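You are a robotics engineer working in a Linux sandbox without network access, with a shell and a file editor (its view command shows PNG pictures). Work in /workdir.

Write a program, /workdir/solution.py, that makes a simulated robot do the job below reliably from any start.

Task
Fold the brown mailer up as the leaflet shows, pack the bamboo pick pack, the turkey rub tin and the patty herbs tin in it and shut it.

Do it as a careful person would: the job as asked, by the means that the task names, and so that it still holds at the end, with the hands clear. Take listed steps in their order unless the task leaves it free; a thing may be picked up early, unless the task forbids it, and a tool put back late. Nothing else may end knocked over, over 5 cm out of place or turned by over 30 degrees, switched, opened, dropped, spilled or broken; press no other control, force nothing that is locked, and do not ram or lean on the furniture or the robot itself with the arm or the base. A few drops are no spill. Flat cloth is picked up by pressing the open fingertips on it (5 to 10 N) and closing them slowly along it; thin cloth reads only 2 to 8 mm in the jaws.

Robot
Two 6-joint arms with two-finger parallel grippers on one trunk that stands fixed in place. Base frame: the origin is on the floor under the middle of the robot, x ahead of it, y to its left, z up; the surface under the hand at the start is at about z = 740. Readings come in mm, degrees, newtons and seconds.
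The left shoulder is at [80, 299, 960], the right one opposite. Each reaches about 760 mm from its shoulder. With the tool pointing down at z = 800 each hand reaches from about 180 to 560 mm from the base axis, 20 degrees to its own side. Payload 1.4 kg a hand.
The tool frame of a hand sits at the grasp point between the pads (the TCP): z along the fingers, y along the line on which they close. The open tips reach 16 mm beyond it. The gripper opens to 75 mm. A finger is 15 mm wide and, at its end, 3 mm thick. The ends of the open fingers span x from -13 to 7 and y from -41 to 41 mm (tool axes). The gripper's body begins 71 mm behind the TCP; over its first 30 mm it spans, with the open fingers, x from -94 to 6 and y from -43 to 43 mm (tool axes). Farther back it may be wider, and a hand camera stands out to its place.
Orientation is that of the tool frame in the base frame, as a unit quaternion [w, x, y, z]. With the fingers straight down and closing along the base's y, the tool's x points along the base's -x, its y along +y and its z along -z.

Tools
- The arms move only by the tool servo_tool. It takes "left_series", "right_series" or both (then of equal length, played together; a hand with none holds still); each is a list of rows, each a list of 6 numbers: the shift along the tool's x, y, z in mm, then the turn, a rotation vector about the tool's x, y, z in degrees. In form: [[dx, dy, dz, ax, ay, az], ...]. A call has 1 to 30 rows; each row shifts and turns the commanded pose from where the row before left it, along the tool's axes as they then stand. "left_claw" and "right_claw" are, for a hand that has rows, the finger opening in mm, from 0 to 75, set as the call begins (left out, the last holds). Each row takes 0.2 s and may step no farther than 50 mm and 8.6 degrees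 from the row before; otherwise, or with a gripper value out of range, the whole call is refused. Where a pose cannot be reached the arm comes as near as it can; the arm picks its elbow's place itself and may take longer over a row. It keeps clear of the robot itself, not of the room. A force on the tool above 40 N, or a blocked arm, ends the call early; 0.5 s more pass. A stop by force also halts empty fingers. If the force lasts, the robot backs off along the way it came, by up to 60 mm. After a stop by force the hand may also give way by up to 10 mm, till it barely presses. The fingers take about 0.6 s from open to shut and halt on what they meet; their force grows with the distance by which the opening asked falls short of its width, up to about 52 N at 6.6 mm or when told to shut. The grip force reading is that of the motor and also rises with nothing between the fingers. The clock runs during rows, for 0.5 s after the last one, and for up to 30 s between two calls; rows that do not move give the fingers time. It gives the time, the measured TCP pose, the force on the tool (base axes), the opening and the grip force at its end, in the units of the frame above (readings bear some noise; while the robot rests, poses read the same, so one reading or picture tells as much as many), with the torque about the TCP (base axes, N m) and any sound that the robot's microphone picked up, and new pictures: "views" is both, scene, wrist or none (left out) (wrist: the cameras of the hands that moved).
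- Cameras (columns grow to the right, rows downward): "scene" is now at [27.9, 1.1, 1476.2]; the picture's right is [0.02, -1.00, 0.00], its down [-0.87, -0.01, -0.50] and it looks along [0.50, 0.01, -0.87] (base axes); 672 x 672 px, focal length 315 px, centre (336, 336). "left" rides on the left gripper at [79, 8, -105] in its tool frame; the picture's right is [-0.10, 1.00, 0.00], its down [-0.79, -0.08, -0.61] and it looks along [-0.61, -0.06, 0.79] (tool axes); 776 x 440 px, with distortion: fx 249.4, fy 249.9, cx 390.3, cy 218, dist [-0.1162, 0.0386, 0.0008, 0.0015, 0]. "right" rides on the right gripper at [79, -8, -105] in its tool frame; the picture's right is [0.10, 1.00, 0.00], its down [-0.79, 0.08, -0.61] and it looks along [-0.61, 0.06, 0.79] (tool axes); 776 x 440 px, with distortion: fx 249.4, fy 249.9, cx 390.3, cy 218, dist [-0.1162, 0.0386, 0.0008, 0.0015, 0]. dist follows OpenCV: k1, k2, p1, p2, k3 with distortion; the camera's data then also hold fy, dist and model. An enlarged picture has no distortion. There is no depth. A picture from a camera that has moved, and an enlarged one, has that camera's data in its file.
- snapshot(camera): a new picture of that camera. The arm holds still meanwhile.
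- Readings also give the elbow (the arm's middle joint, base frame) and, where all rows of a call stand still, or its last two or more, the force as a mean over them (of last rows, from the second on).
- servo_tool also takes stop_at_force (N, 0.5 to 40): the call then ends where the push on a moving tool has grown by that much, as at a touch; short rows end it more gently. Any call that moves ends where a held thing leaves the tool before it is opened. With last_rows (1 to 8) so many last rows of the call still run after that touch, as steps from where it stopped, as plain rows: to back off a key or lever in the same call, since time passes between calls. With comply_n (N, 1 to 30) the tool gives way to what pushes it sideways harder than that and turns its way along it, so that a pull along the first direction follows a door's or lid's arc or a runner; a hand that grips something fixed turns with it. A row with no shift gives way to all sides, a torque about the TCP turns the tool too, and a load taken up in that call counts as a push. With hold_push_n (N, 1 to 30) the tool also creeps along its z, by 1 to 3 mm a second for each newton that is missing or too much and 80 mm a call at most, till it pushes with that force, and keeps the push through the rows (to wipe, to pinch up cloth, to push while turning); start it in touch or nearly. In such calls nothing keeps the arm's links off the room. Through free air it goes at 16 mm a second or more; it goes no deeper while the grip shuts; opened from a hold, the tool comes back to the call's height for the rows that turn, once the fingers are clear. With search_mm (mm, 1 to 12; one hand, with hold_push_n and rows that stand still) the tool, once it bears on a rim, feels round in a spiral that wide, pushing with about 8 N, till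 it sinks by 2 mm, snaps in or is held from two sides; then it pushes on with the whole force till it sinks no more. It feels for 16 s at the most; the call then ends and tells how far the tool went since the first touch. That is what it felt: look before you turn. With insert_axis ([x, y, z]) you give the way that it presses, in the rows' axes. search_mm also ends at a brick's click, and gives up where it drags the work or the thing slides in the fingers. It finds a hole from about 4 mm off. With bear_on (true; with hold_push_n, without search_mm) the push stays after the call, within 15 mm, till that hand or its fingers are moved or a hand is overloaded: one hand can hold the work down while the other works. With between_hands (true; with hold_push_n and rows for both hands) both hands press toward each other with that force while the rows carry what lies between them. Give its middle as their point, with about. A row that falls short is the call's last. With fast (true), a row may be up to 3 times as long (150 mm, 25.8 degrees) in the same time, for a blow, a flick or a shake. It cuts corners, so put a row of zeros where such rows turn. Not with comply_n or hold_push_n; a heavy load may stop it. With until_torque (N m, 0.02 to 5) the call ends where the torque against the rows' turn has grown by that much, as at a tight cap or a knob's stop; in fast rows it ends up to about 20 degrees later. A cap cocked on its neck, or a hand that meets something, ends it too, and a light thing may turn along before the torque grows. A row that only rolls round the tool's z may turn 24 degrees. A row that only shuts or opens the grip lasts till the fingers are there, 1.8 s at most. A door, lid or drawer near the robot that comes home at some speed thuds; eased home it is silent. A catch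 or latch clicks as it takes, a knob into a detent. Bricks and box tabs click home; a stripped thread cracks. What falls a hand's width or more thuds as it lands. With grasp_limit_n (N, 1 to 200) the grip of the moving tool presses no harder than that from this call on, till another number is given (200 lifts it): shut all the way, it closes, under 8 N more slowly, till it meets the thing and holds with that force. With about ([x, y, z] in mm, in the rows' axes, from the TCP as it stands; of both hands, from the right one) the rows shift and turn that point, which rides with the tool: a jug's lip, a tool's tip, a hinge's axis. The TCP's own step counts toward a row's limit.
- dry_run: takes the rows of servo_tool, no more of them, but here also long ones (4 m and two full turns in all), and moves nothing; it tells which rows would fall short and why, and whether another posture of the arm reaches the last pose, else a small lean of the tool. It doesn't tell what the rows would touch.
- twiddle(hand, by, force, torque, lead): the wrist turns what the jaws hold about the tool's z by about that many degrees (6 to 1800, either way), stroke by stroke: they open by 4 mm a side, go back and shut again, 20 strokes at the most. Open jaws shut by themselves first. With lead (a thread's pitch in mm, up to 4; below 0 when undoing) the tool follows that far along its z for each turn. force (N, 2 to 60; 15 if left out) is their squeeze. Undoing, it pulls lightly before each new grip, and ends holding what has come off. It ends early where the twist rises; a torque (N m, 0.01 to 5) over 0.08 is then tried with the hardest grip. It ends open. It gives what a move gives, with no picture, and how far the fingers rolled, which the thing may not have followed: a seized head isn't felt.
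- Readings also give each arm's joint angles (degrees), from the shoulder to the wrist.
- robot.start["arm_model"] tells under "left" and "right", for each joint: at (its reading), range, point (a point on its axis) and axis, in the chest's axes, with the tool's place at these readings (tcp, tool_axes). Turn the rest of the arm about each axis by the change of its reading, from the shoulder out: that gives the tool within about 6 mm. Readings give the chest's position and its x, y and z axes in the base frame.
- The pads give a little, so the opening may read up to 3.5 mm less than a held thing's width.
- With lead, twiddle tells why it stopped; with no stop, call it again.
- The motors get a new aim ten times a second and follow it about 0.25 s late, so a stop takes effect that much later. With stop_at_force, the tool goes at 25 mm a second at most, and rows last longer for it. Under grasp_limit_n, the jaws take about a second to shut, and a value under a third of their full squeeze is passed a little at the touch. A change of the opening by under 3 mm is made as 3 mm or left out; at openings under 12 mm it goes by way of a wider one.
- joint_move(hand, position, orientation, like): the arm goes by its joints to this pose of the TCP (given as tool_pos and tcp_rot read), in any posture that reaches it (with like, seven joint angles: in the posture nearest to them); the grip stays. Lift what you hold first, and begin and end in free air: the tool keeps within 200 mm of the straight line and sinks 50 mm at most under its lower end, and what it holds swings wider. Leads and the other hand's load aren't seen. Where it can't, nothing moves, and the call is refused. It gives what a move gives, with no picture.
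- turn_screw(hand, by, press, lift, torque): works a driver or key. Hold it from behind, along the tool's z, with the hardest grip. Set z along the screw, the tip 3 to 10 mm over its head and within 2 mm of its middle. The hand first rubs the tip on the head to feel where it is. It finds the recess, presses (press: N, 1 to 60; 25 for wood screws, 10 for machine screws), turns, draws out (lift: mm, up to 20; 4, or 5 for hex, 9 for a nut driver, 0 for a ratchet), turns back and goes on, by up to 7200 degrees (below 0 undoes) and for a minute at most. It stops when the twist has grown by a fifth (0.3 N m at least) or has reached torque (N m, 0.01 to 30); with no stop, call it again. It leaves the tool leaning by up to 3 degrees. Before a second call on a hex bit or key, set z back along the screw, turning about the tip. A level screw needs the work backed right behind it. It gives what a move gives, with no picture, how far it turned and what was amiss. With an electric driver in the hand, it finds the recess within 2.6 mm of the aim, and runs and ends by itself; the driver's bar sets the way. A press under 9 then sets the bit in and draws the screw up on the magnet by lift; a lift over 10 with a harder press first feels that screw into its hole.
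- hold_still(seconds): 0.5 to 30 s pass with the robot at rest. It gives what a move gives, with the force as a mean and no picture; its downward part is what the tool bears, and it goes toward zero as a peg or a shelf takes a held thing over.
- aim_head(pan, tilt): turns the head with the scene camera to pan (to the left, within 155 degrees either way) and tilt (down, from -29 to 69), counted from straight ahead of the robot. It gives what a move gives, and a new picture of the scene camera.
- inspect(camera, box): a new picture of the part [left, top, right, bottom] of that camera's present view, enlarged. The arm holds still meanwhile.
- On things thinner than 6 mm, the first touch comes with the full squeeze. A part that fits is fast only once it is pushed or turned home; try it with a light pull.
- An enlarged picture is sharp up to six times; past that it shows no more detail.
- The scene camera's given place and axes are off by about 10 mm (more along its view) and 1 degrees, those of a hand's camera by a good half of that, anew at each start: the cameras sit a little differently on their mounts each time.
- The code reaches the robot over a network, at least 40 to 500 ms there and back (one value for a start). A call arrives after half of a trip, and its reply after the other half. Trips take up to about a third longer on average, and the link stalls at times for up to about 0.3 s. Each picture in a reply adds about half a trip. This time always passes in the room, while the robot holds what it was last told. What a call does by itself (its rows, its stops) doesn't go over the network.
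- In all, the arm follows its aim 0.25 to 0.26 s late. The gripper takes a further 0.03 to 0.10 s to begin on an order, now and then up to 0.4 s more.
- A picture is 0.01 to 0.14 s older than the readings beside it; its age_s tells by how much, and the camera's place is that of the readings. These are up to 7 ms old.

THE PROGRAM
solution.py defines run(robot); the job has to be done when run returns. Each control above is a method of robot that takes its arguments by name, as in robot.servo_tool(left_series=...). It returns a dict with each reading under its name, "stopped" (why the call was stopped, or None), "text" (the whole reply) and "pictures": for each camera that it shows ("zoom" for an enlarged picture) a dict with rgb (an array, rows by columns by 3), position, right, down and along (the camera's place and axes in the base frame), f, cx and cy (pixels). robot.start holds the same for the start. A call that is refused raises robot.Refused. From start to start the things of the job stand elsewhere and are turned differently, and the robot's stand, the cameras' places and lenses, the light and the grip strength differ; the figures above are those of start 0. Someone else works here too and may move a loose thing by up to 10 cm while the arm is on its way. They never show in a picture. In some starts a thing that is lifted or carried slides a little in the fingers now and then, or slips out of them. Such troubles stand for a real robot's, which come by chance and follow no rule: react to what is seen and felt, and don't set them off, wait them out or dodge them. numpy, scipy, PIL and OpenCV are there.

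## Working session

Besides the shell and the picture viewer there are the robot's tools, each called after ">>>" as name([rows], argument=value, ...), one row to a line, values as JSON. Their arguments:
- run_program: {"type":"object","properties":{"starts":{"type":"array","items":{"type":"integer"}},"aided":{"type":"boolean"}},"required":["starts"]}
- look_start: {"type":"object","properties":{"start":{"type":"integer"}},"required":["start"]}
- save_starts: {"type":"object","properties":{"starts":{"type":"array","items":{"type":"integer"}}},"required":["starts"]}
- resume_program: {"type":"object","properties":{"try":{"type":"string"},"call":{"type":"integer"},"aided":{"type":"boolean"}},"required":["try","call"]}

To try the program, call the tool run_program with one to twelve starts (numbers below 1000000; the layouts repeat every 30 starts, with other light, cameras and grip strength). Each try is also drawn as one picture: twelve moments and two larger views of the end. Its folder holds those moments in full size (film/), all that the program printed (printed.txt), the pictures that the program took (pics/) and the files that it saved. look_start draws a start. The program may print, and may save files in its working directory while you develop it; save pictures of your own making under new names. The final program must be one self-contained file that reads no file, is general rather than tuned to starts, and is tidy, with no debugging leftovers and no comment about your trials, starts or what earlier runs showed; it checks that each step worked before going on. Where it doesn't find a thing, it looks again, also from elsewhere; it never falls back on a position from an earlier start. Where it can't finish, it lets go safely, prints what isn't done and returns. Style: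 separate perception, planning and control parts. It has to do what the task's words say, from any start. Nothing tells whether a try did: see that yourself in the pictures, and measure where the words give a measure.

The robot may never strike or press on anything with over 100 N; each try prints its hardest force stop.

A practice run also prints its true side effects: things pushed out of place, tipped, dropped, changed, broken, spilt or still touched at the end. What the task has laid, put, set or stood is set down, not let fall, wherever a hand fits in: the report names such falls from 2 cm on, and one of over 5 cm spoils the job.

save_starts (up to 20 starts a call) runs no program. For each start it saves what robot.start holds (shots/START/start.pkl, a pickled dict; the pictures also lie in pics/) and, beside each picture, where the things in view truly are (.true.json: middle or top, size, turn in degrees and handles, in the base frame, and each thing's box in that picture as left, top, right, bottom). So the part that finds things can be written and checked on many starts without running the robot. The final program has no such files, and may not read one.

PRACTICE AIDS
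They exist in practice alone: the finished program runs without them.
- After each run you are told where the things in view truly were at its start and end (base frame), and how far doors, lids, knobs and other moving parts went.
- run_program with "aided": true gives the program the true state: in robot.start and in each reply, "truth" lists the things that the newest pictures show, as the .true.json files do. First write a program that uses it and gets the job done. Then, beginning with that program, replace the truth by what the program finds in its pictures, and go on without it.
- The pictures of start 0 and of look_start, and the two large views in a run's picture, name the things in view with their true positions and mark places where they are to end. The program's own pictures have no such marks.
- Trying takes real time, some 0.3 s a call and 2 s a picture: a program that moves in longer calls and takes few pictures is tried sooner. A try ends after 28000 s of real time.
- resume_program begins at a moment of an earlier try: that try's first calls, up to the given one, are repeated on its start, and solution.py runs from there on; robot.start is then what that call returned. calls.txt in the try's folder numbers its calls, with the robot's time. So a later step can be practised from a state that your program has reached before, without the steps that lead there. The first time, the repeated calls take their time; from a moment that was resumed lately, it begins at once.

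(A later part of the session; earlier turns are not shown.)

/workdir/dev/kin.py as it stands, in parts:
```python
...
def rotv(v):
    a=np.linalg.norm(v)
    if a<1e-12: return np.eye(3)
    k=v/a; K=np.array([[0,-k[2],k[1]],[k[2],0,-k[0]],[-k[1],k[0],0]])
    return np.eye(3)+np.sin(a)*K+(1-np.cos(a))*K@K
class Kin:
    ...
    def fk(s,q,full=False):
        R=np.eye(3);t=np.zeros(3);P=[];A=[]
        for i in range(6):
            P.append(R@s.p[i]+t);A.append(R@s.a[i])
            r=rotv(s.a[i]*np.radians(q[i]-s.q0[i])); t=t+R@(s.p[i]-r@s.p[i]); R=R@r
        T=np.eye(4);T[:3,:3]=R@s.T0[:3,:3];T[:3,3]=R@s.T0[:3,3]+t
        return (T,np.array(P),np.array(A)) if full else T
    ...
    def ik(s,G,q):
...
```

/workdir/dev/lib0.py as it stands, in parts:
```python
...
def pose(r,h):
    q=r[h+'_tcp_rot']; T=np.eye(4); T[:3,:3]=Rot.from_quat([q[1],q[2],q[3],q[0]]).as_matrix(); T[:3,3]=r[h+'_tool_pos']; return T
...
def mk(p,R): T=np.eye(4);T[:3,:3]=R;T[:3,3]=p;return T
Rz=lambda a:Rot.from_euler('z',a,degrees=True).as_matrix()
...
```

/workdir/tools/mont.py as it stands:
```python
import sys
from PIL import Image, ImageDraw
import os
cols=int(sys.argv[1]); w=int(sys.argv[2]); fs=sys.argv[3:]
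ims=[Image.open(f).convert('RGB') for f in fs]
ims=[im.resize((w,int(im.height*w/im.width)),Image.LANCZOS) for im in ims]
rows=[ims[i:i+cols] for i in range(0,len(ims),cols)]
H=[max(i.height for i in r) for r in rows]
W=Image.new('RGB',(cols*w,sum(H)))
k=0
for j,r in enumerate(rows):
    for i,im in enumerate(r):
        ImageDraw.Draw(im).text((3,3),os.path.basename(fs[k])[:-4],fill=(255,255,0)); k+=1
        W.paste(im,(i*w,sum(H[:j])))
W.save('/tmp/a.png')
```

View /tmp/a.png

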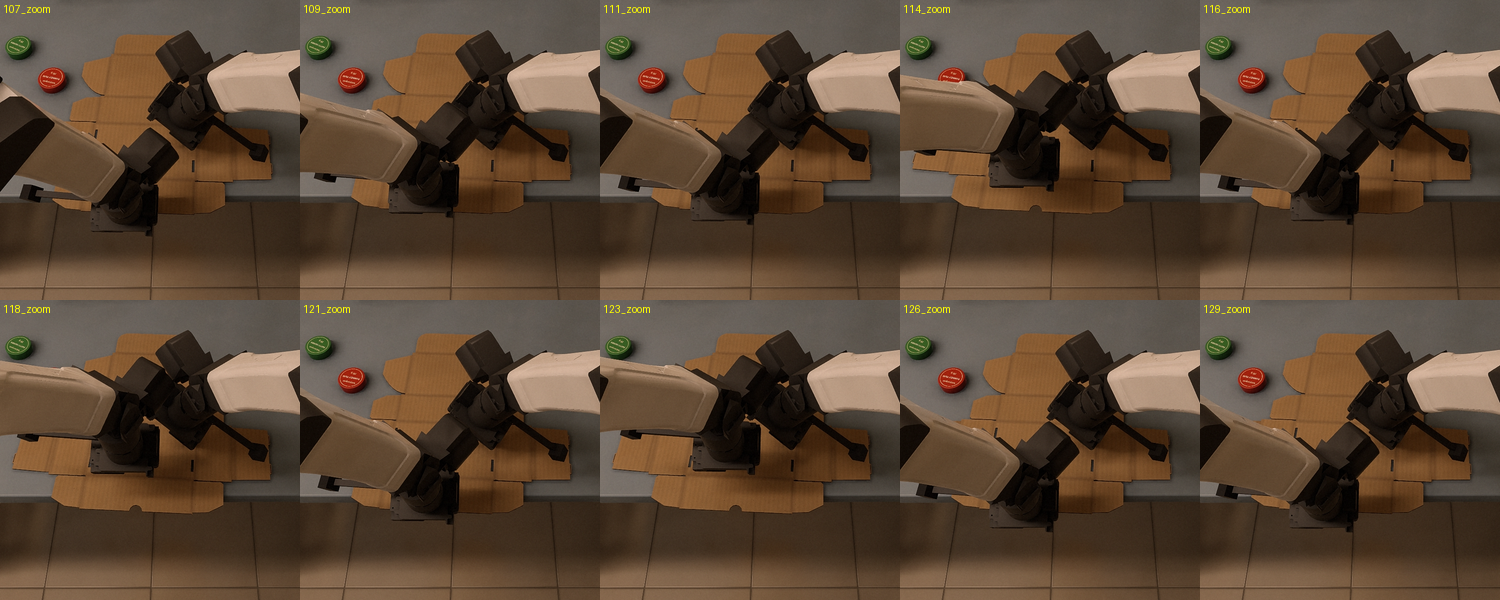

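```bash
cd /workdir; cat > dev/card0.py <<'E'
import numpy as np, cv2
from scipy.spatial.transform import Rotation as Rot
from scipy.ndimage import map_coordinates
HALF=[(0,-108.4),(6,-110),(10,-114),(11,-119.4),(96,-119.4),(96,-117),(123,-115),(148.3,-101),(148.3,-63),(144.5,-59.3),None,(110,-58),(162.5,-58),(162.5,-53.5),(230.3,-51),(230.3,-41),None,(230.3,-18),(230.3,18),None,(230.3,41),(230.3,51),(162.5,53.5),(162.5,58),(148,58),None,(144.5,59.3),(148.3,63),(148.3,101),(123,115),(96,117),None,(97,123.5),(110,130),(122,140.5),(133,154),(142,168),(142,204),(88.3,223),(88.3,229),(83,229),(83,264),(81.3,272.6),(76.4,280),(69,284.8),(60.5,286.5),(0,286.5)]
def segs():
    S=[]
    for a,b in zip(HALF,HALF[1:]):
        if a is None or b is None or a==(110,-58): continue
        S.append((a,b)); S.append(((-b[0],b[1]),(-a[0],a[1])))
    return np.array(S,float)
def samples(step=4):
    P=[];N=[];I=[]
    for k,(a,b) in enumerate(segs()):
        L=np.linalg.norm(b-a); n=int(L//step)
        if L<6: continue
        for t in (np.arange(n)+.5)/n:
            P.append([*(a+t*(b-a)),3]); N.append([(b-a)[1]/L,-(b-a)[0]/L,0]); I.append(k)
    return np.array(P),np.array(N),np.array(I)
def campose(p):
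    T=np.eye(4);T[:3,:3]=Rot.from_matrix(np.array([p['right'],p['down'],p['along']]).T).as_matrix();T[:3,3]=p['position'];return T
def proj(p,X):
    z=np.maximum(X[:,2],1e-3); x=X[:,0]/z;y=X[:,1]/z
    if 'dist' in p:
        k1,k2,p1,p2,k3=p['dist']; r=x*x+y*y; g=1+k1*r+k2*r*r+k3*r**3
        x,y=x*g+2*p1*x*y+p2*(r+2*x*x),y*g+p1*(r+2*y*y)+2*p2*x*y
    return np.c_[p['f']*x+p['cx'],p.get('fy',p['f'])*y+p['cy']]
def app(T,X): return X@T[:3,:3].T+T[:3,3]
def fitflat(p,T,ranges=(40,30,20,12,8,5,3,3),off=-0.5):
    """T: card->camera"""
    im=cv2.GaussianBlur(p['rgb'].astype(np.float32),(0,0),0.8); f=im[...,0]-im[...,2]; br=im.sum(2)/3; ch=f/(br+10)
    P,N,I=samples(); H,W=f.shape
    for rg in ranges:
        X=app(T,P); u=proj(p,X); t=proj(p,app(T,P+np.c_[-N[:,1],N[:,0],N[:,2]]))-u; n=np.c_[t[:,1],-t[:,0]]; n/=np.linalg.norm(n,axis=1)[:,None]
        n*=np.sign(((proj(p,app(T,P+N))-u)*n).sum(1))[:,None]
        s=np.arange(-rg-5,rg+5.01,.5); U=u[:,None]+s[None,:,None]*n[:,None]+off
        g=lambda A:map_coordinates(A,[U[...,1],U[...,0]],order=1,cval=np.nan)
        F,C,B=g(f),g(ch),g(br)
        d=(F[:,9:-11]-F[:,11:-9]); ok=(C[:,5:-15]>0.5)&(C[:,20:]<0.3)&(B[:,20:]>0.45*B[:,5:-15])
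        d=np.nan_to_num(d); sc=np.where(ok,d,0)*np.exp(-.5*(s[10:-10]/rg)**2); j=sc.argmax(1); k=np.arange(len(j)); good=(sc[k,j]>3)&(X[:,2]>20)&(j>0)&(j<d.shape[1]-1)
        j=np.clip(j,1,d.shape[1]-2); a,b,c=d[k,j-1],d[k,j],d[k,j+1]; e=s[10:-10][j]+.5*np.clip(.5*(a-c)/np.minimum(a-2*b+c,-1e-6),-1,1)
        tgt=(u+e[:,None]*n)[good]; n=n[good]; Pg=P[good]
        for it in range(4):
            X=app(T,Pg); u0=proj(p,X); r=((tgt-u0)*n).sum(1); c0=X.mean(0)
            J=np.stack([((proj(p,X+(np.cross(v*1e-4,X-c0) if i<3 else v*1e-2))-u0)*n).sum(1)/(1e-4 if i<3 else 1e-2) for i,v in enumerate(np.vstack([np.eye(3)]*2))],1)
            w=1/(1+(r/max(rg/5,.5))**2)
            dx=np.linalg.solve(J.T@(w[:,None]*J)+np.diag([1e3]*3+[.01]*3)*rg,J.T@(w*r))
            Dm=np.eye(4);Dm[:3,:3]=Rot.from_rotvec(dx[:3]).as_matrix();Dm[:3,3]=c0-Dm[:3,:3]@c0+dx[3:];T=Dm@T
    return T,dict(n=good.sum(),med=np.median(abs(r)),r=r,I=I[good],tgt=tgt,mm=r/np.maximum(((proj(p,app(T,Pg+N[good]))-u0)*n).sum(1),.05))
def draw(p,T,info=None):
    o=p['rgb'][...,::-1].copy()
    for a,b in segs():
        u=proj(p,app(T,np.c_[np.linspace(a,b,5),np.full(5,3)]))
        if abs(u).max()<3000: cv2.polylines(o,[((u-.5)*16).astype(np.int32)],False,(0,255,0),1,cv2.LINE_AA,4)
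    return o
E
cat > /tmp/an.py <<'E'
import sys; sys.path.insert(0,'dev')
import pickle,os
from card0 import *
from kin import *
os.chdir('/tmp')
from lib0 import pose,mk,Rz
data=pickle.load(open('/workdir/runs/007_start14/data.pkl','rb'))
M=mk([439.3,76,740],Rz(-91.2))
out=[];res={}
for i,r in enumerate(data[1:]):
    h=[k for k in r['pictures']][0]; p=r['pictures'][h]; C=campose(p)
    T,info=fitflat(p,np.linalg.inv(C)@M)
    Ct=M@np.linalg.inv(T); E=Ct@np.linalg.inv(C); A=pose(r,h); At=E@A
    print(i,h[0],info['n'],f"{info['med']:.2f}",A[:3,3],'d',At[:3,3]-A[:3,3],np.degrees(Rot.from_matrix(E[:3,:3]).as_rotvec()),np.array(r[h+'_joint angles'])[[0,1,3,4,5,6]].round())
    cv2.imwrite(f'/tmp/f{i:02d}.png',draw(p,T)); out.append((h,r[h+'_joint angles'],A,C,Ct,info['n'],info['med']))
    if info['med']<.4:
        for k,m in zip(info['I'],info['mm']): res.setdefault(k//2,[]).append(m)
pickle.dump((data[0]['arm_model'],out),open('/tmp/kin.pkl','wb'))
print({tuple(int(v) for v in segs()[2*k].mean(0)):round(float(np.median(v)),1) for k,v in sorted(res.items())})
E
python3 /tmp/an.py; python3 tools/mont.py 3 520 /tmp/f0[0123].png /tmp/f2[89].png
```

```text
0 l 189 0.19 [391.3 188.3 862.9] d [-1.8  5.9 -2.1] [0.4 2.8 0.5] [ 24.  18. 111.  40.  90. -45.]
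1 l 222 0.26 [505.  193.7 805.3] d [-4.2  2.7 -3.7] [-0.2  2.7  0.4] [ 12.  34. 105.  19.  71. -77.]
2 l 196 0.17 [403.4 200.6 832.9] d [-0.4  5.2 -8.5] [ 0.7  2.7 -0.2] [ 26.  10. 140.  -4.  98. -60.]
3 l 205 0.22 [403.7 156.8 846. ] d [-0.2  5.7  0.3] [0.6 3.2 0.1] [ 23.  27. 102.  40.  88. -12.]
4 l 201 0.23 [413.1 158.4 846.2] d [-0.9  4.4  0.4] [0.6 3.1 0.2] [ 22.  28.  99.  41.  88. -12.]
5 l 206 0.25 [403.1 160.  842.5] d [-0.2  6.5 -0.1] [0.6 3.2 0.4] [ 22.  28. 102.  41.  88. -12.]
6 l 205 0.21 [402.7 168.5 843.4] d [-0.9  4.4  0.2] [0.5 3.2 0.2] [ 21.  27. 103.  40.  88. -13.]
7 l 208 0.22 [403.  160.4 845.3] d [0.2 6.9 0.7] [0.5 3.1 0.4] [ 22.  27. 102.  40.  88. -12.]
8 l 207 0.23 [403.3 159.6 852. ] d [-0.   6.3 -0.1] [0.6 3.2 0.4] [ 22.  27. 100.  42.  88. -12.]
9 l 206 0.25 [404.5 159.2 847.4] d [-0.1  6.1  0.6] [0.6 3.1 0.4] [ 22.  27. 102.  41.  88. -12.]
10 l 184 0.18 [509.6 161.9 845.3] d [-2.1  5.  -7.3] [0.6 3.  0.1] [ 17.  24. 120.  -8.  79. -52.]
11 l 170 0.21 [480.8 127.9 825.8] d [-2.4  7.4 -2.8] [0.7 2.7 0.4] [ 26.  38.  89.  37.  88. -56.]
12 l 170 0.14 [432.1 145.3 819.2] d [-3.4  2.9 -4. ] [0.3 2.8 0. ] [ 16.  20. 127.   1.  60. -63.]
13 l 150 0.28 [501.3  67.8 844.9] d [-1.   7.8 -4.3] [1.1 2.4 0.3] [ 31.  41.  82.  34.  90. -37.]
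14 l 204 0.25 [416.3 209.1 805.9] d [-0.7  0.8  1.1] [-0.5  2.9 -0. ] [  3.  24. 123.  11.  60. -22.]
15 l 197 0.24 [486.6  66.5 809.4] d [ 0.4  7.7 -3.4] [1.5 3.3 0.3] [30. 42. 89. 24. 95.  6.]
16 l 195 0.20 [496.8  64.9 809. ] d [-1.1  5.7 -3.2] [1.7 3.3 0.3] [29. 44. 85. 25. 94.  5.]
17 l 195 0.20 [486.1  68.2 802.2] d [-0.1  8.1 -4. ] [1.6 3.5 0.4] [30. 43. 88. 24. 94.  6.]
18 l 198 0.26 [485.6  75.1 805.3] d [-1.1  5.9 -3.8] [1.6 3.4 0.1] [29. 42. 90. 23. 94.  5.]
19 l 199 0.30 [487.3  67.9 809.4] d [ 0.3  8.8 -3.4] [1.6 3.3 0.4] [30. 42. 89. 24. 95.  6.]
20 l 199 0.26 [484.9  69.  811.8] d [-0.   8.5 -4. ] [1.6 3.4 0.4] [30. 42. 88. 26. 95.  6.]
21 l 199 0.22 [489.3  66.7 812. ] d [ 0.2  7.8 -3.1] [1.6 3.3 0.4] [30. 42. 88. 24. 95.  6.]
22 l 201 0.21 [464.2  81.5 848.6] d [ 0.2  7.8 -1.2] [1.3 3.1 0.6] [30. 44. 74. 50. 92. -5.]
23 l 195 0.25 [400.7 151.8 860.1] d [-1.4  4.8 -0.4] [0.5 2.8 0.4] [ 20.  21. 108.  36.  74. -31.]
24 l 180 0.15 [439.3 154.  865.4] d [-4.7  2.6 -0.5] [0.5 2.7 0.4] [ 18.  22. 106.  34.  70. -63.]
25 l 159 0.20 [447.4 134.1 849.5] d [ -2.6   7.5 -11.5] [ 0.4  2.6 -0. ] [ 27.  15. 130.  -1.  84. -92.]
26 l 169 0.13 [506.3  48.1 849.1] d [-2.7  6.4 -5.3] [1.3 2.5 0.3] [ 28.  38.  89.  21.  75. -36.]
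27 r 220 0.15 [494.3  22.8 818.3] d [  5.1 -17.3 -20.1] [-3.9  3.3 -0. ] [ 30.  47.  82.  16.  67. -10.]
28 r 127 0.25 [456.8  36.3 857.3] d [ 13.4 -13.4 -13.4] [-4.7  2.5  0.4] [ 43.  44.  73.  45.  83. -86.]
29 r 197 0.18 [387.1 -21.5 802.6] d [  1.7 -18.9 -18.7] [-4.2  3.   0.7] [ 35.  30. 113.   7.  80.  18.]
30 r 231 0.14 [390.3 -50.1 803.6] d [ 15.6 -16.9 -15.5] [-4.5  2.7  0. ] [ 43.  23. 135. -20.  92. -57.]
31 r 233 0.17 [400.1 -47.4 808.8] d [ 14.2 -14.7 -15.3] [-4.5  2.5  0.3] [ 42.  23. 134. -20.  91. -57.]
32 r 231 0.15 [390.4 -50.4 803.1] d [ 15.5 -16.8 -15.8] [-4.5  2.7  0.1] [ 43.  23. 135. -20.  92. -57.]
33 r 231 0.15 [390.7 -38.7 808.2] d [ 16.2 -16.8 -15.4] [-4.6  2.4  0.1] [ 44.  23. 134. -20.  92. -56.]
34 r 233 0.13 [388.7 -48.  803.6] d [ 14.1 -14.9 -15.1] [-4.7  2.5  0.4] [ 43.  23. 135. -20.  92. -57.]
35 r 236 0.12 [388.8 -49.4 813.1] d [ 14.4 -15.  -15.7] [-4.6  2.5  0.3] [ 43.  21. 135. -18.  92. -57.]
36 r 234 0.13 [390.4 -46.8 808. ] d [ 15.  -15.3 -15.3] [-4.6  2.5  0.2] [ 43.  22. 135. -20.  92. -57.]
37 r 218 0.16 [455.   73.1 818.1] d [  7.6 -20.7 -21.4] [-4.8  2.4  0.1] [45. 42. 94.  1. 96.  2.]
38 r 206 0.19 [422.4   9.9 839.2] d [ 13.4 -19.5  -8.9] [-4.7  2.   0.4] [ 46.  44.  76.  46.  95. -53.]
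39 r 284 0.19 [438.8 -41.4 841.6] d [ 11.3 -14.9 -10.7] [-4.7  2.6  0.4] [ 39.  33.  96.  31.  88. -70.]
40 r 226 0.20 [460.2 -44.4 815.9] d [ 13.5 -11.9 -10.6] [-4.3  2.7  0.4] [ 39.  33. 109.   8.  93. -79.]
41 r 155 0.20 [386.5  52.  827.9] d [ 19.2 -19.3  -9.8] [-5.6  1.3  0.5] [ 59.  37. 103.   8. 115. -49.]
42 r 149 0.12 [426.7  71.8 856.9] d [ 11.2 -16.1 -19.4] [-5.1  2.4  0.3] [ 44.  36.  90.  18.  76. -44.]
43 r 117 0.12 [513.3  68.2 818. ] d [ 10.1 -13.4 -12.7] [-4.8  2.5  0.4] [ 44.  62.  50.  45.  91. -72.]
44 r 238 0.23 [507.8 -65.9 846. ] d [  9.7  -6.9 -15.2] [-3.9  3.5  0.1] [  27.   32.  102.   17.   73. -102.]
45 r 186 0.24 [473.7 -17.3 817.4] d [ 11.5 -18.1  -8.7] [-4.4  2.5  0.7] [ 40.  50.  72.  43.  94. -57.]
46 r 163 0.14 [464.1  85.2 835.6] d [  9.7 -20.9 -17.1] [-4.9  2.3  0.2] [ 43.  54.  62.  37.  80. -30.]
{(53, -119): 0.1, (109, -116): 0.4, (135, -108): 0.1, (148, -82): 0.1, (196, -52): 0.3, (230, -46): -0.1, (230, 0): -0.1, (230, 46): -0.2, (196, 52): 0.2, (155, 58): -0.1, (148, 82): -0.1, (135, 108): 0.4, (109, 116): 0.4, (103, 126): 0.2, (116, 135): 0.1, (127, 147): -0.1, (137, 161): -0.3, (142, 186): -0.2, (115, 213): -0.2, (88, 226): -0.3, (83, 246): 0.2, (82, 268): 0.1, (78, 276): 0.1, (72, 282): 0.1, (64, 285): 0.2, (30, 286): 0.1}
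```

View /tmp/a.png

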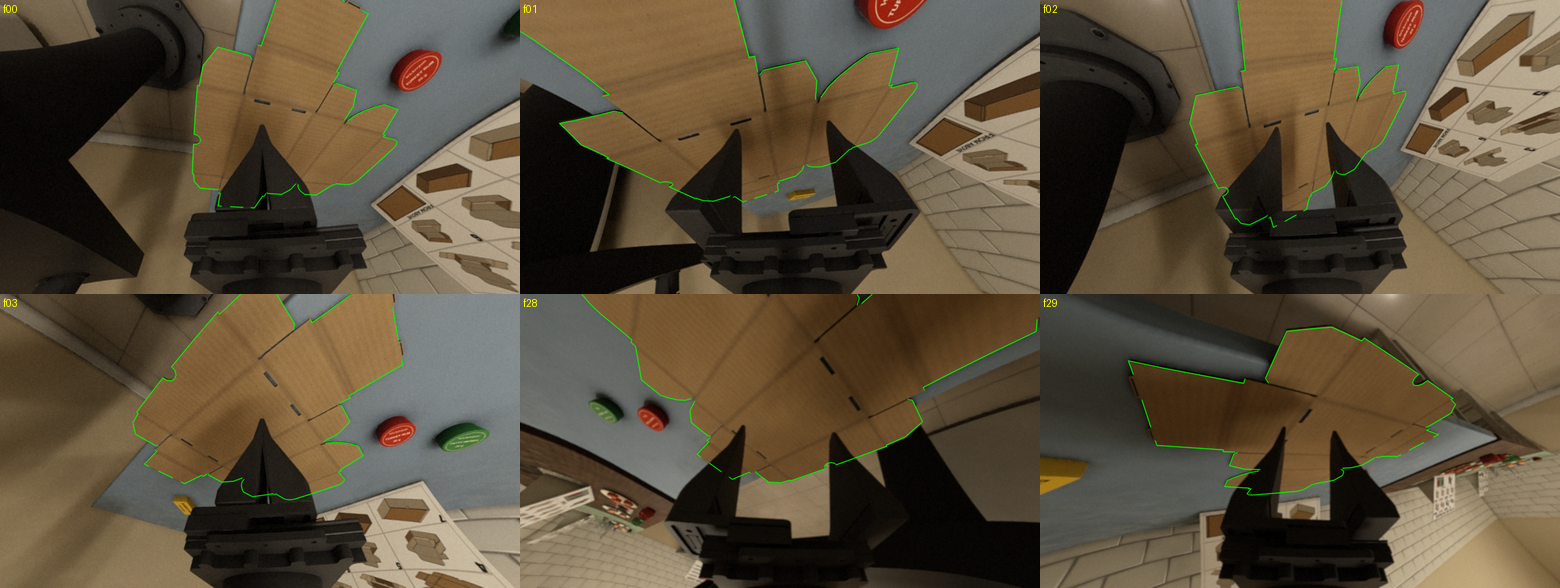

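```bash
cd /workdir; cat > /tmp/an2.py <<'E'
import sys; sys.path.insert(0,'/workdir/dev')
import pickle,os
from kin import *
from scipy.optimize import least_squares
np.set_printoptions(precision=2,suppress=True,linewidth=200)
am,out=pickle.load(open('/tmp/kin.pkl','rb'))
def se(v): T=np.eye(4);T[:3,:3]=rotv(np.radians(v[3:]));T[:3,3]=v[:3];return T
def lg(T): return np.r_[T[:3,3],np.degrees(Rot.from_matrix(T[:3,:3]).as_rotvec())]
for h in ('left','right'):
    K=Kin(am[h]); D=[o for o in out if o[0]==h]
    Q=[np.array(o[1])[[0,1,3,4,5,6]] for o in D]
    print(h,'fk err',np.std([lg(np.linalg.inv(K.fk(q))@o[2]) for q,o in zip(Q,D)],0), np.mean([lg(np.linalg.inv(K.fk(q))@o[2]) for q,o in zip(Q,D)],0))
    print('cam',np.mean([lg(np.linalg.inv(o[2])@o[3]) for o in D],0),np.std([lg(np.linalg.inv(o[2])@o[3]) for o in D],0))
    Q=[K.ik(o[2],q)[0] for q,o in zip(Q,D)]
    def grav(q):
        T,P,A=K.fk(q,True); 
        ms=[(1,(P[1]+P[2])/2,1.3),(2,(P[2]+P[3])/2,1.0),(3,P[3]*.3+P[4]*.7,.45),(4,P[5],.4),(5,T[:3,3]+T[:3,:3]@[-35,0,-95],.7)]
        return np.array([sum(A[i]@np.cross(c-P[i],[0,0,-9.81e-3*m]) for j,c,m in ms if j>=i) for i in range(6)])
    G=[grav(q) for q in Q]; S=[np.sign(Q[i]-Q[max(i-1,0)]) for i in range(len(Q))]
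    print('grav',np.mean(G,0),np.std(G,0))
    for name,use in dict(off=[0],offcam=[0,1],grav=[0,1,2],gravbase=[0,1,2,3],gravback=[0,1,2,4],all=[0,1,2,3,4]).items():
        def unp(x):
            X=np.zeros((5,6));X[use]=x.reshape(-1,6);return X
        def res(x,raw=False):
            X=unp(x);R=[]
            for q,g,s,o in zip(Q,G,S,D):
                cam=np.linalg.inv(o[2])@o[3]
                Tp=se(X[3])@K.fk(q+X[0]+X[2]*g+X[4]*s); Tm=o[4]@np.linalg.inv(cam@se(X[1]))
                R.append(np.r_[Tm[:3,3]-Tp[:3,3],np.degrees(Rot.from_matrix(Tm[:3,:3]@Tp[:3,:3].T).as_rotvec())])
            R=np.array(R)
            if raw: return R
            return np.r_[(R*[1,1,1,4,4,4]).ravel(),X[0]/3,X[1]/[5,5,5,.6,.6,.6],X[2]/1,X[3]/[3,3,3,.5,.5,.5],X[4]]
        s=least_squares(res,np.zeros(6*len(use))); print(' ',name,res(s.x,True).std(0)); 
        if name in('offcam','gravback'): print(unp(s.x)[use])
E
python3 /tmp/an2.py
```

```text
left fk err [0.32 0.31 0.18 0.07 0.06 0.07] [-0.02  0.04 -0.09 -0.01  0.01  0.  ]
cam [  78.82    8.1  -103.91  -28.42  -31.45   91.73] [0.35 0.31 0.19 0.06 0.06 0.04]
grav [0.   9.27 5.09 0.66 0.02 0.01] [0.   1.45 0.29 0.24 0.09 0.01]
  off [2.15 1.49 1.6  0.3  0.28 0.17]
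  offcam [1.18 1.59 1.01 0.2  0.16 0.17]
[[-1.39  1.45 -2.25  4.06 -1.19 -0.81]
 [-1.88  2.82  2.81  0.16  0.29  0.38]]
  grav [0.82 1.49 0.76 0.23 0.14 0.16]
  gravbase [0.61 0.99 0.73 0.2  0.16 0.16]
  gravback [0.71 1.34 0.75 0.22 0.13 0.14]
[[-1.37  2.01 -2.64  3.62 -1.4  -0.82]
 [-1.93  2.61  2.02  0.35  0.44  0.48]
 [ 0.   -0.05  0.05  0.67 -0.59 -0.01]
 [-0.12 -0.03 -0.02 -0.04 -0.01 -0.05]]
  all [0.5  0.83 0.68 0.21 0.14 0.13]
right fk err [0.2  0.32 0.26 0.06 0.06 0.04] [-0.11  0.05  0.01 -0.    0.01 -0.01]
cam [  79.51   -8.33 -105.    -30.56  -27.66   81.14] [0.44 0.22 0.23 0.07 0.05 0.04]
grav [ 0.    9.62  4.95  0.94 -0.02  0.02] [0.   1.9  0.62 0.24 0.1  0.02]
  off [3.4  4.68 2.22 0.5  0.45 0.26]
  offcam [1.48 2.28 1.55 0.34 0.29 0.27]
[[ -0.81   1.75  -2.41   5.21   1.1   -2.01]
 [ -8.83 -10.33   2.07   0.15   0.17   0.4 ]]
  grav [1.23 1.89 1.26 0.44 0.25 0.25]
  gravbase [0.9  0.93 0.78 0.16 0.11 0.23]
  gravback [1.02 1.75 1.21 0.41 0.26 0.22]
[[ -0.8    1.5   -1.6    4.83   1.14  -1.97]
 [ -8.   -10.74   1.9    0.09   0.14   0.35]
 [ -0.     0.04  -0.26   0.82   0.14  -0.36]
 [ -0.14  -0.11  -0.1   -0.04  -0.13  -0.09]]
  all [0.64 0.59 0.77 0.14 0.11 0.19]
```

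```bash
cd /workdir
cat > /tmp/ft.py <<'E'
import pickle,cv2,numpy as np
data=pickle.load(open('runs/007_start14/data.pkl','rb'))
o=[]
for i in (2,3,1):
    r=data[i]; h=list(r['pictures'])[0]; im=r['pictures'][h]['rgb'][160:360,240:540,::-1]
    im=(255*(im/255.)**.55).astype(np.uint8)
    o.append(cv2.resize(im,None,fx=1.75,fy=1.75,interpolation=cv2.INTER_CUBIC)); print(r[h+'_grip_width'])
cv2.imwrite('/tmp/a.png',np.hstack(o))
E
python3 /tmp/ft.py
```

```text
74.8
40.0
0.0
```

View /tmp/a.png

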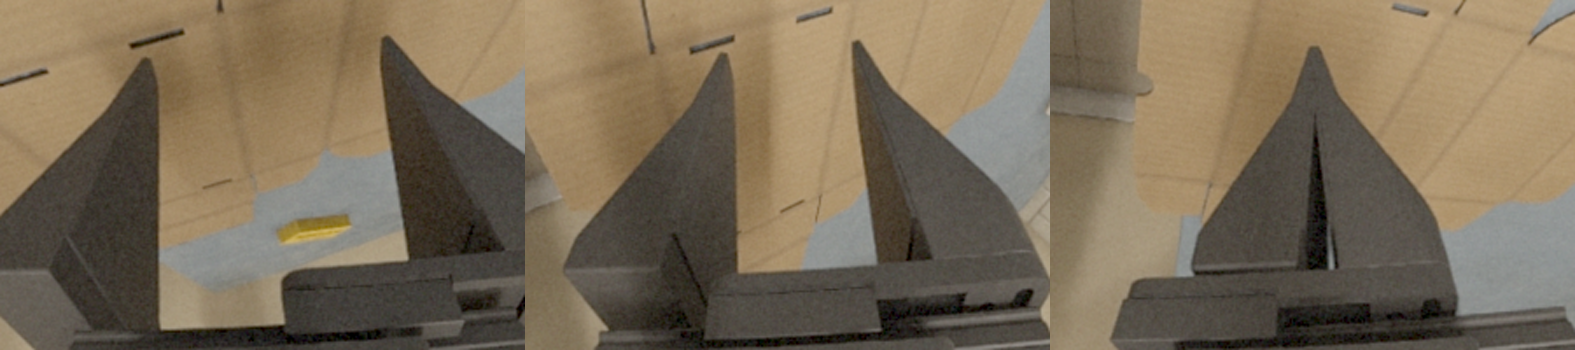

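```bash
cd /workdir; cat > /tmp/tips.py <<'E'
import sys; sys.path.insert(0,'/workdir/dev')
import pickle,os
from card0 import *
os.chdir('/tmp')
from lib0 import pose
def find_tip(gray,guess):
    x,y=np.round(guess).astype(int); x0,y0=x-35,y-35
    g=cv2.resize(gray[y0:y0+85,x0:x0+70],None,fx=4,fy=4,interpolation=cv2.INTER_CUBIC)
    lo=np.percentile(g[-60:],15); hi=np.percentile(g[:200],60)
    n,lab,st,_=cv2.connectedComponentsWithStats((g<lo+.5*(hi-lo)).astype(np.uint8))
    k=np.bincount(lab[-1][lab[-1]>0],minlength=1).argmax()
    if k==0: return None
    ys,xs=np.nonzero(lab==k); top=ys.min(); m=ys<top+12
    if top==0 or np.ptp(xs[m])>36: return None
    return np.array([x0+(xs[m].mean()+.5)/4,y0+top/4])
if __name__=='__main__':
  for h in ('left','right'):
    out=[]
    for s in range(32):
        r=pickle.load(open(f'/workdir/shots/{s}/start.pkl','rb')); p=r['pictures'][h]; X=np.linalg.inv(campose(p))@pose(r,h)
        gray=cv2.GaussianBlur(p['rgb'].astype(np.float32).mean(2),(0,0),.6)
        P=np.array([[6,-38.5,16],[6,38.5,16.]]); u=proj(p,app(X,P)); t=[find_tip(gray,v) for v in u]
        if any(v is None for v in t): continue
        t=np.array(t); from scipy.optimize import least_squares
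        sol=least_squares(lambda d:(proj(p,app(X,P+d))-t).ravel(),np.zeros(3)); out.append(np.r_[sol.x,abs(sol.fun).max(),p['f']])
    out=np.array(out); np.set_printoptions(precision=1,suppress=True); print(h,len(out),np.median(out,0),out.mean(0),out.std(0),abs(out).max(0))
  data=pickle.load(open('/workdir/runs/007_start14/data.pkl','rb'))
  for r in data[1:]:
    h=list(r['pictures'])[0]; p=r['pictures'][h]; X=np.linalg.inv(campose(p))@pose(r,h); w=r[h+'_grip_width']
    if w<70: continue
    gray=cv2.GaussianBlur(p['rgb'].astype(np.float32).mean(2),(0,0),.6)
    P=np.array([[6,-w/2-1,16],[6,w/2+1,16.]]); u=proj(p,app(X,P)); t=[find_tip(gray,v) for v in u]
    if any(v is None for v in t): continue
    t=np.array(t);sol=least_squares(lambda d:(proj(p,app(X,P+d))-t).ravel(),np.zeros(3)); print(h,w,sol.x,X[:3,:3]@sol.x,t.ravel())
E
python3 /tmp/tips.py
```

```text
left 23 [ -1.6  -1.   -1.6   0.3 249.4] [ -0.2  -0.4  -1.4   0.4 249.4] [3.5 3.5 5.5 0.3 0. ] [  7.2   7.8  15.8   0.9 249.4]
right 31 [  0.3  -1.4  -1.9   0.4 249.4] [  0.6  -0.7  -3.    0.5 249.4] [4.9 3.9 7.2 0.6 0. ] [ 11.   11.7  16.8   3.2 249.4]
left 74.8 [ 3.3  1.9 -1.1] [ 1.6 -2.1 -3. ] [323.5 192.5 461.  180.5]
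left 74.8 [ 3.5  1.8 -1.2] [ 1.5 -2.1 -3.2] [323.1 192.8 461.3 180.5]
left 74.8 [ 2.8  1.3 -1.3] [ 1.  -1.6 -2.8] [323.2 192.8 461.2 180.5]
left 74.8 [ 3.7  1.5 -1.2] [ 1.1 -2.3 -3.3] [323.5 192.5 461.2 180.5]
right 74.8 [-2.5  6.  -6.3] [ 5.7  6.3 -3.1] [332.9 196.2 469.  207. ]
right 75.1 [-3.6  5.4 -6. ] [ 5.   6.9 -2.2] [332.7 196.2 469.1 207.2]
right 74.2 [-2.2  6.1 -5.7] [ 5.9  5.7 -2.8] [333.4 196.2 468.7 206.8]
right 74.2 [-2.4  6.  -6.1] [ 5.8  6.1 -3. ] [333.5 196.2 469.  206.2]
right 75.1 [-2.4  6.2 -5.9] [ 6.   6.  -2.8] [332.8 196.2 469.1 207. ]
```

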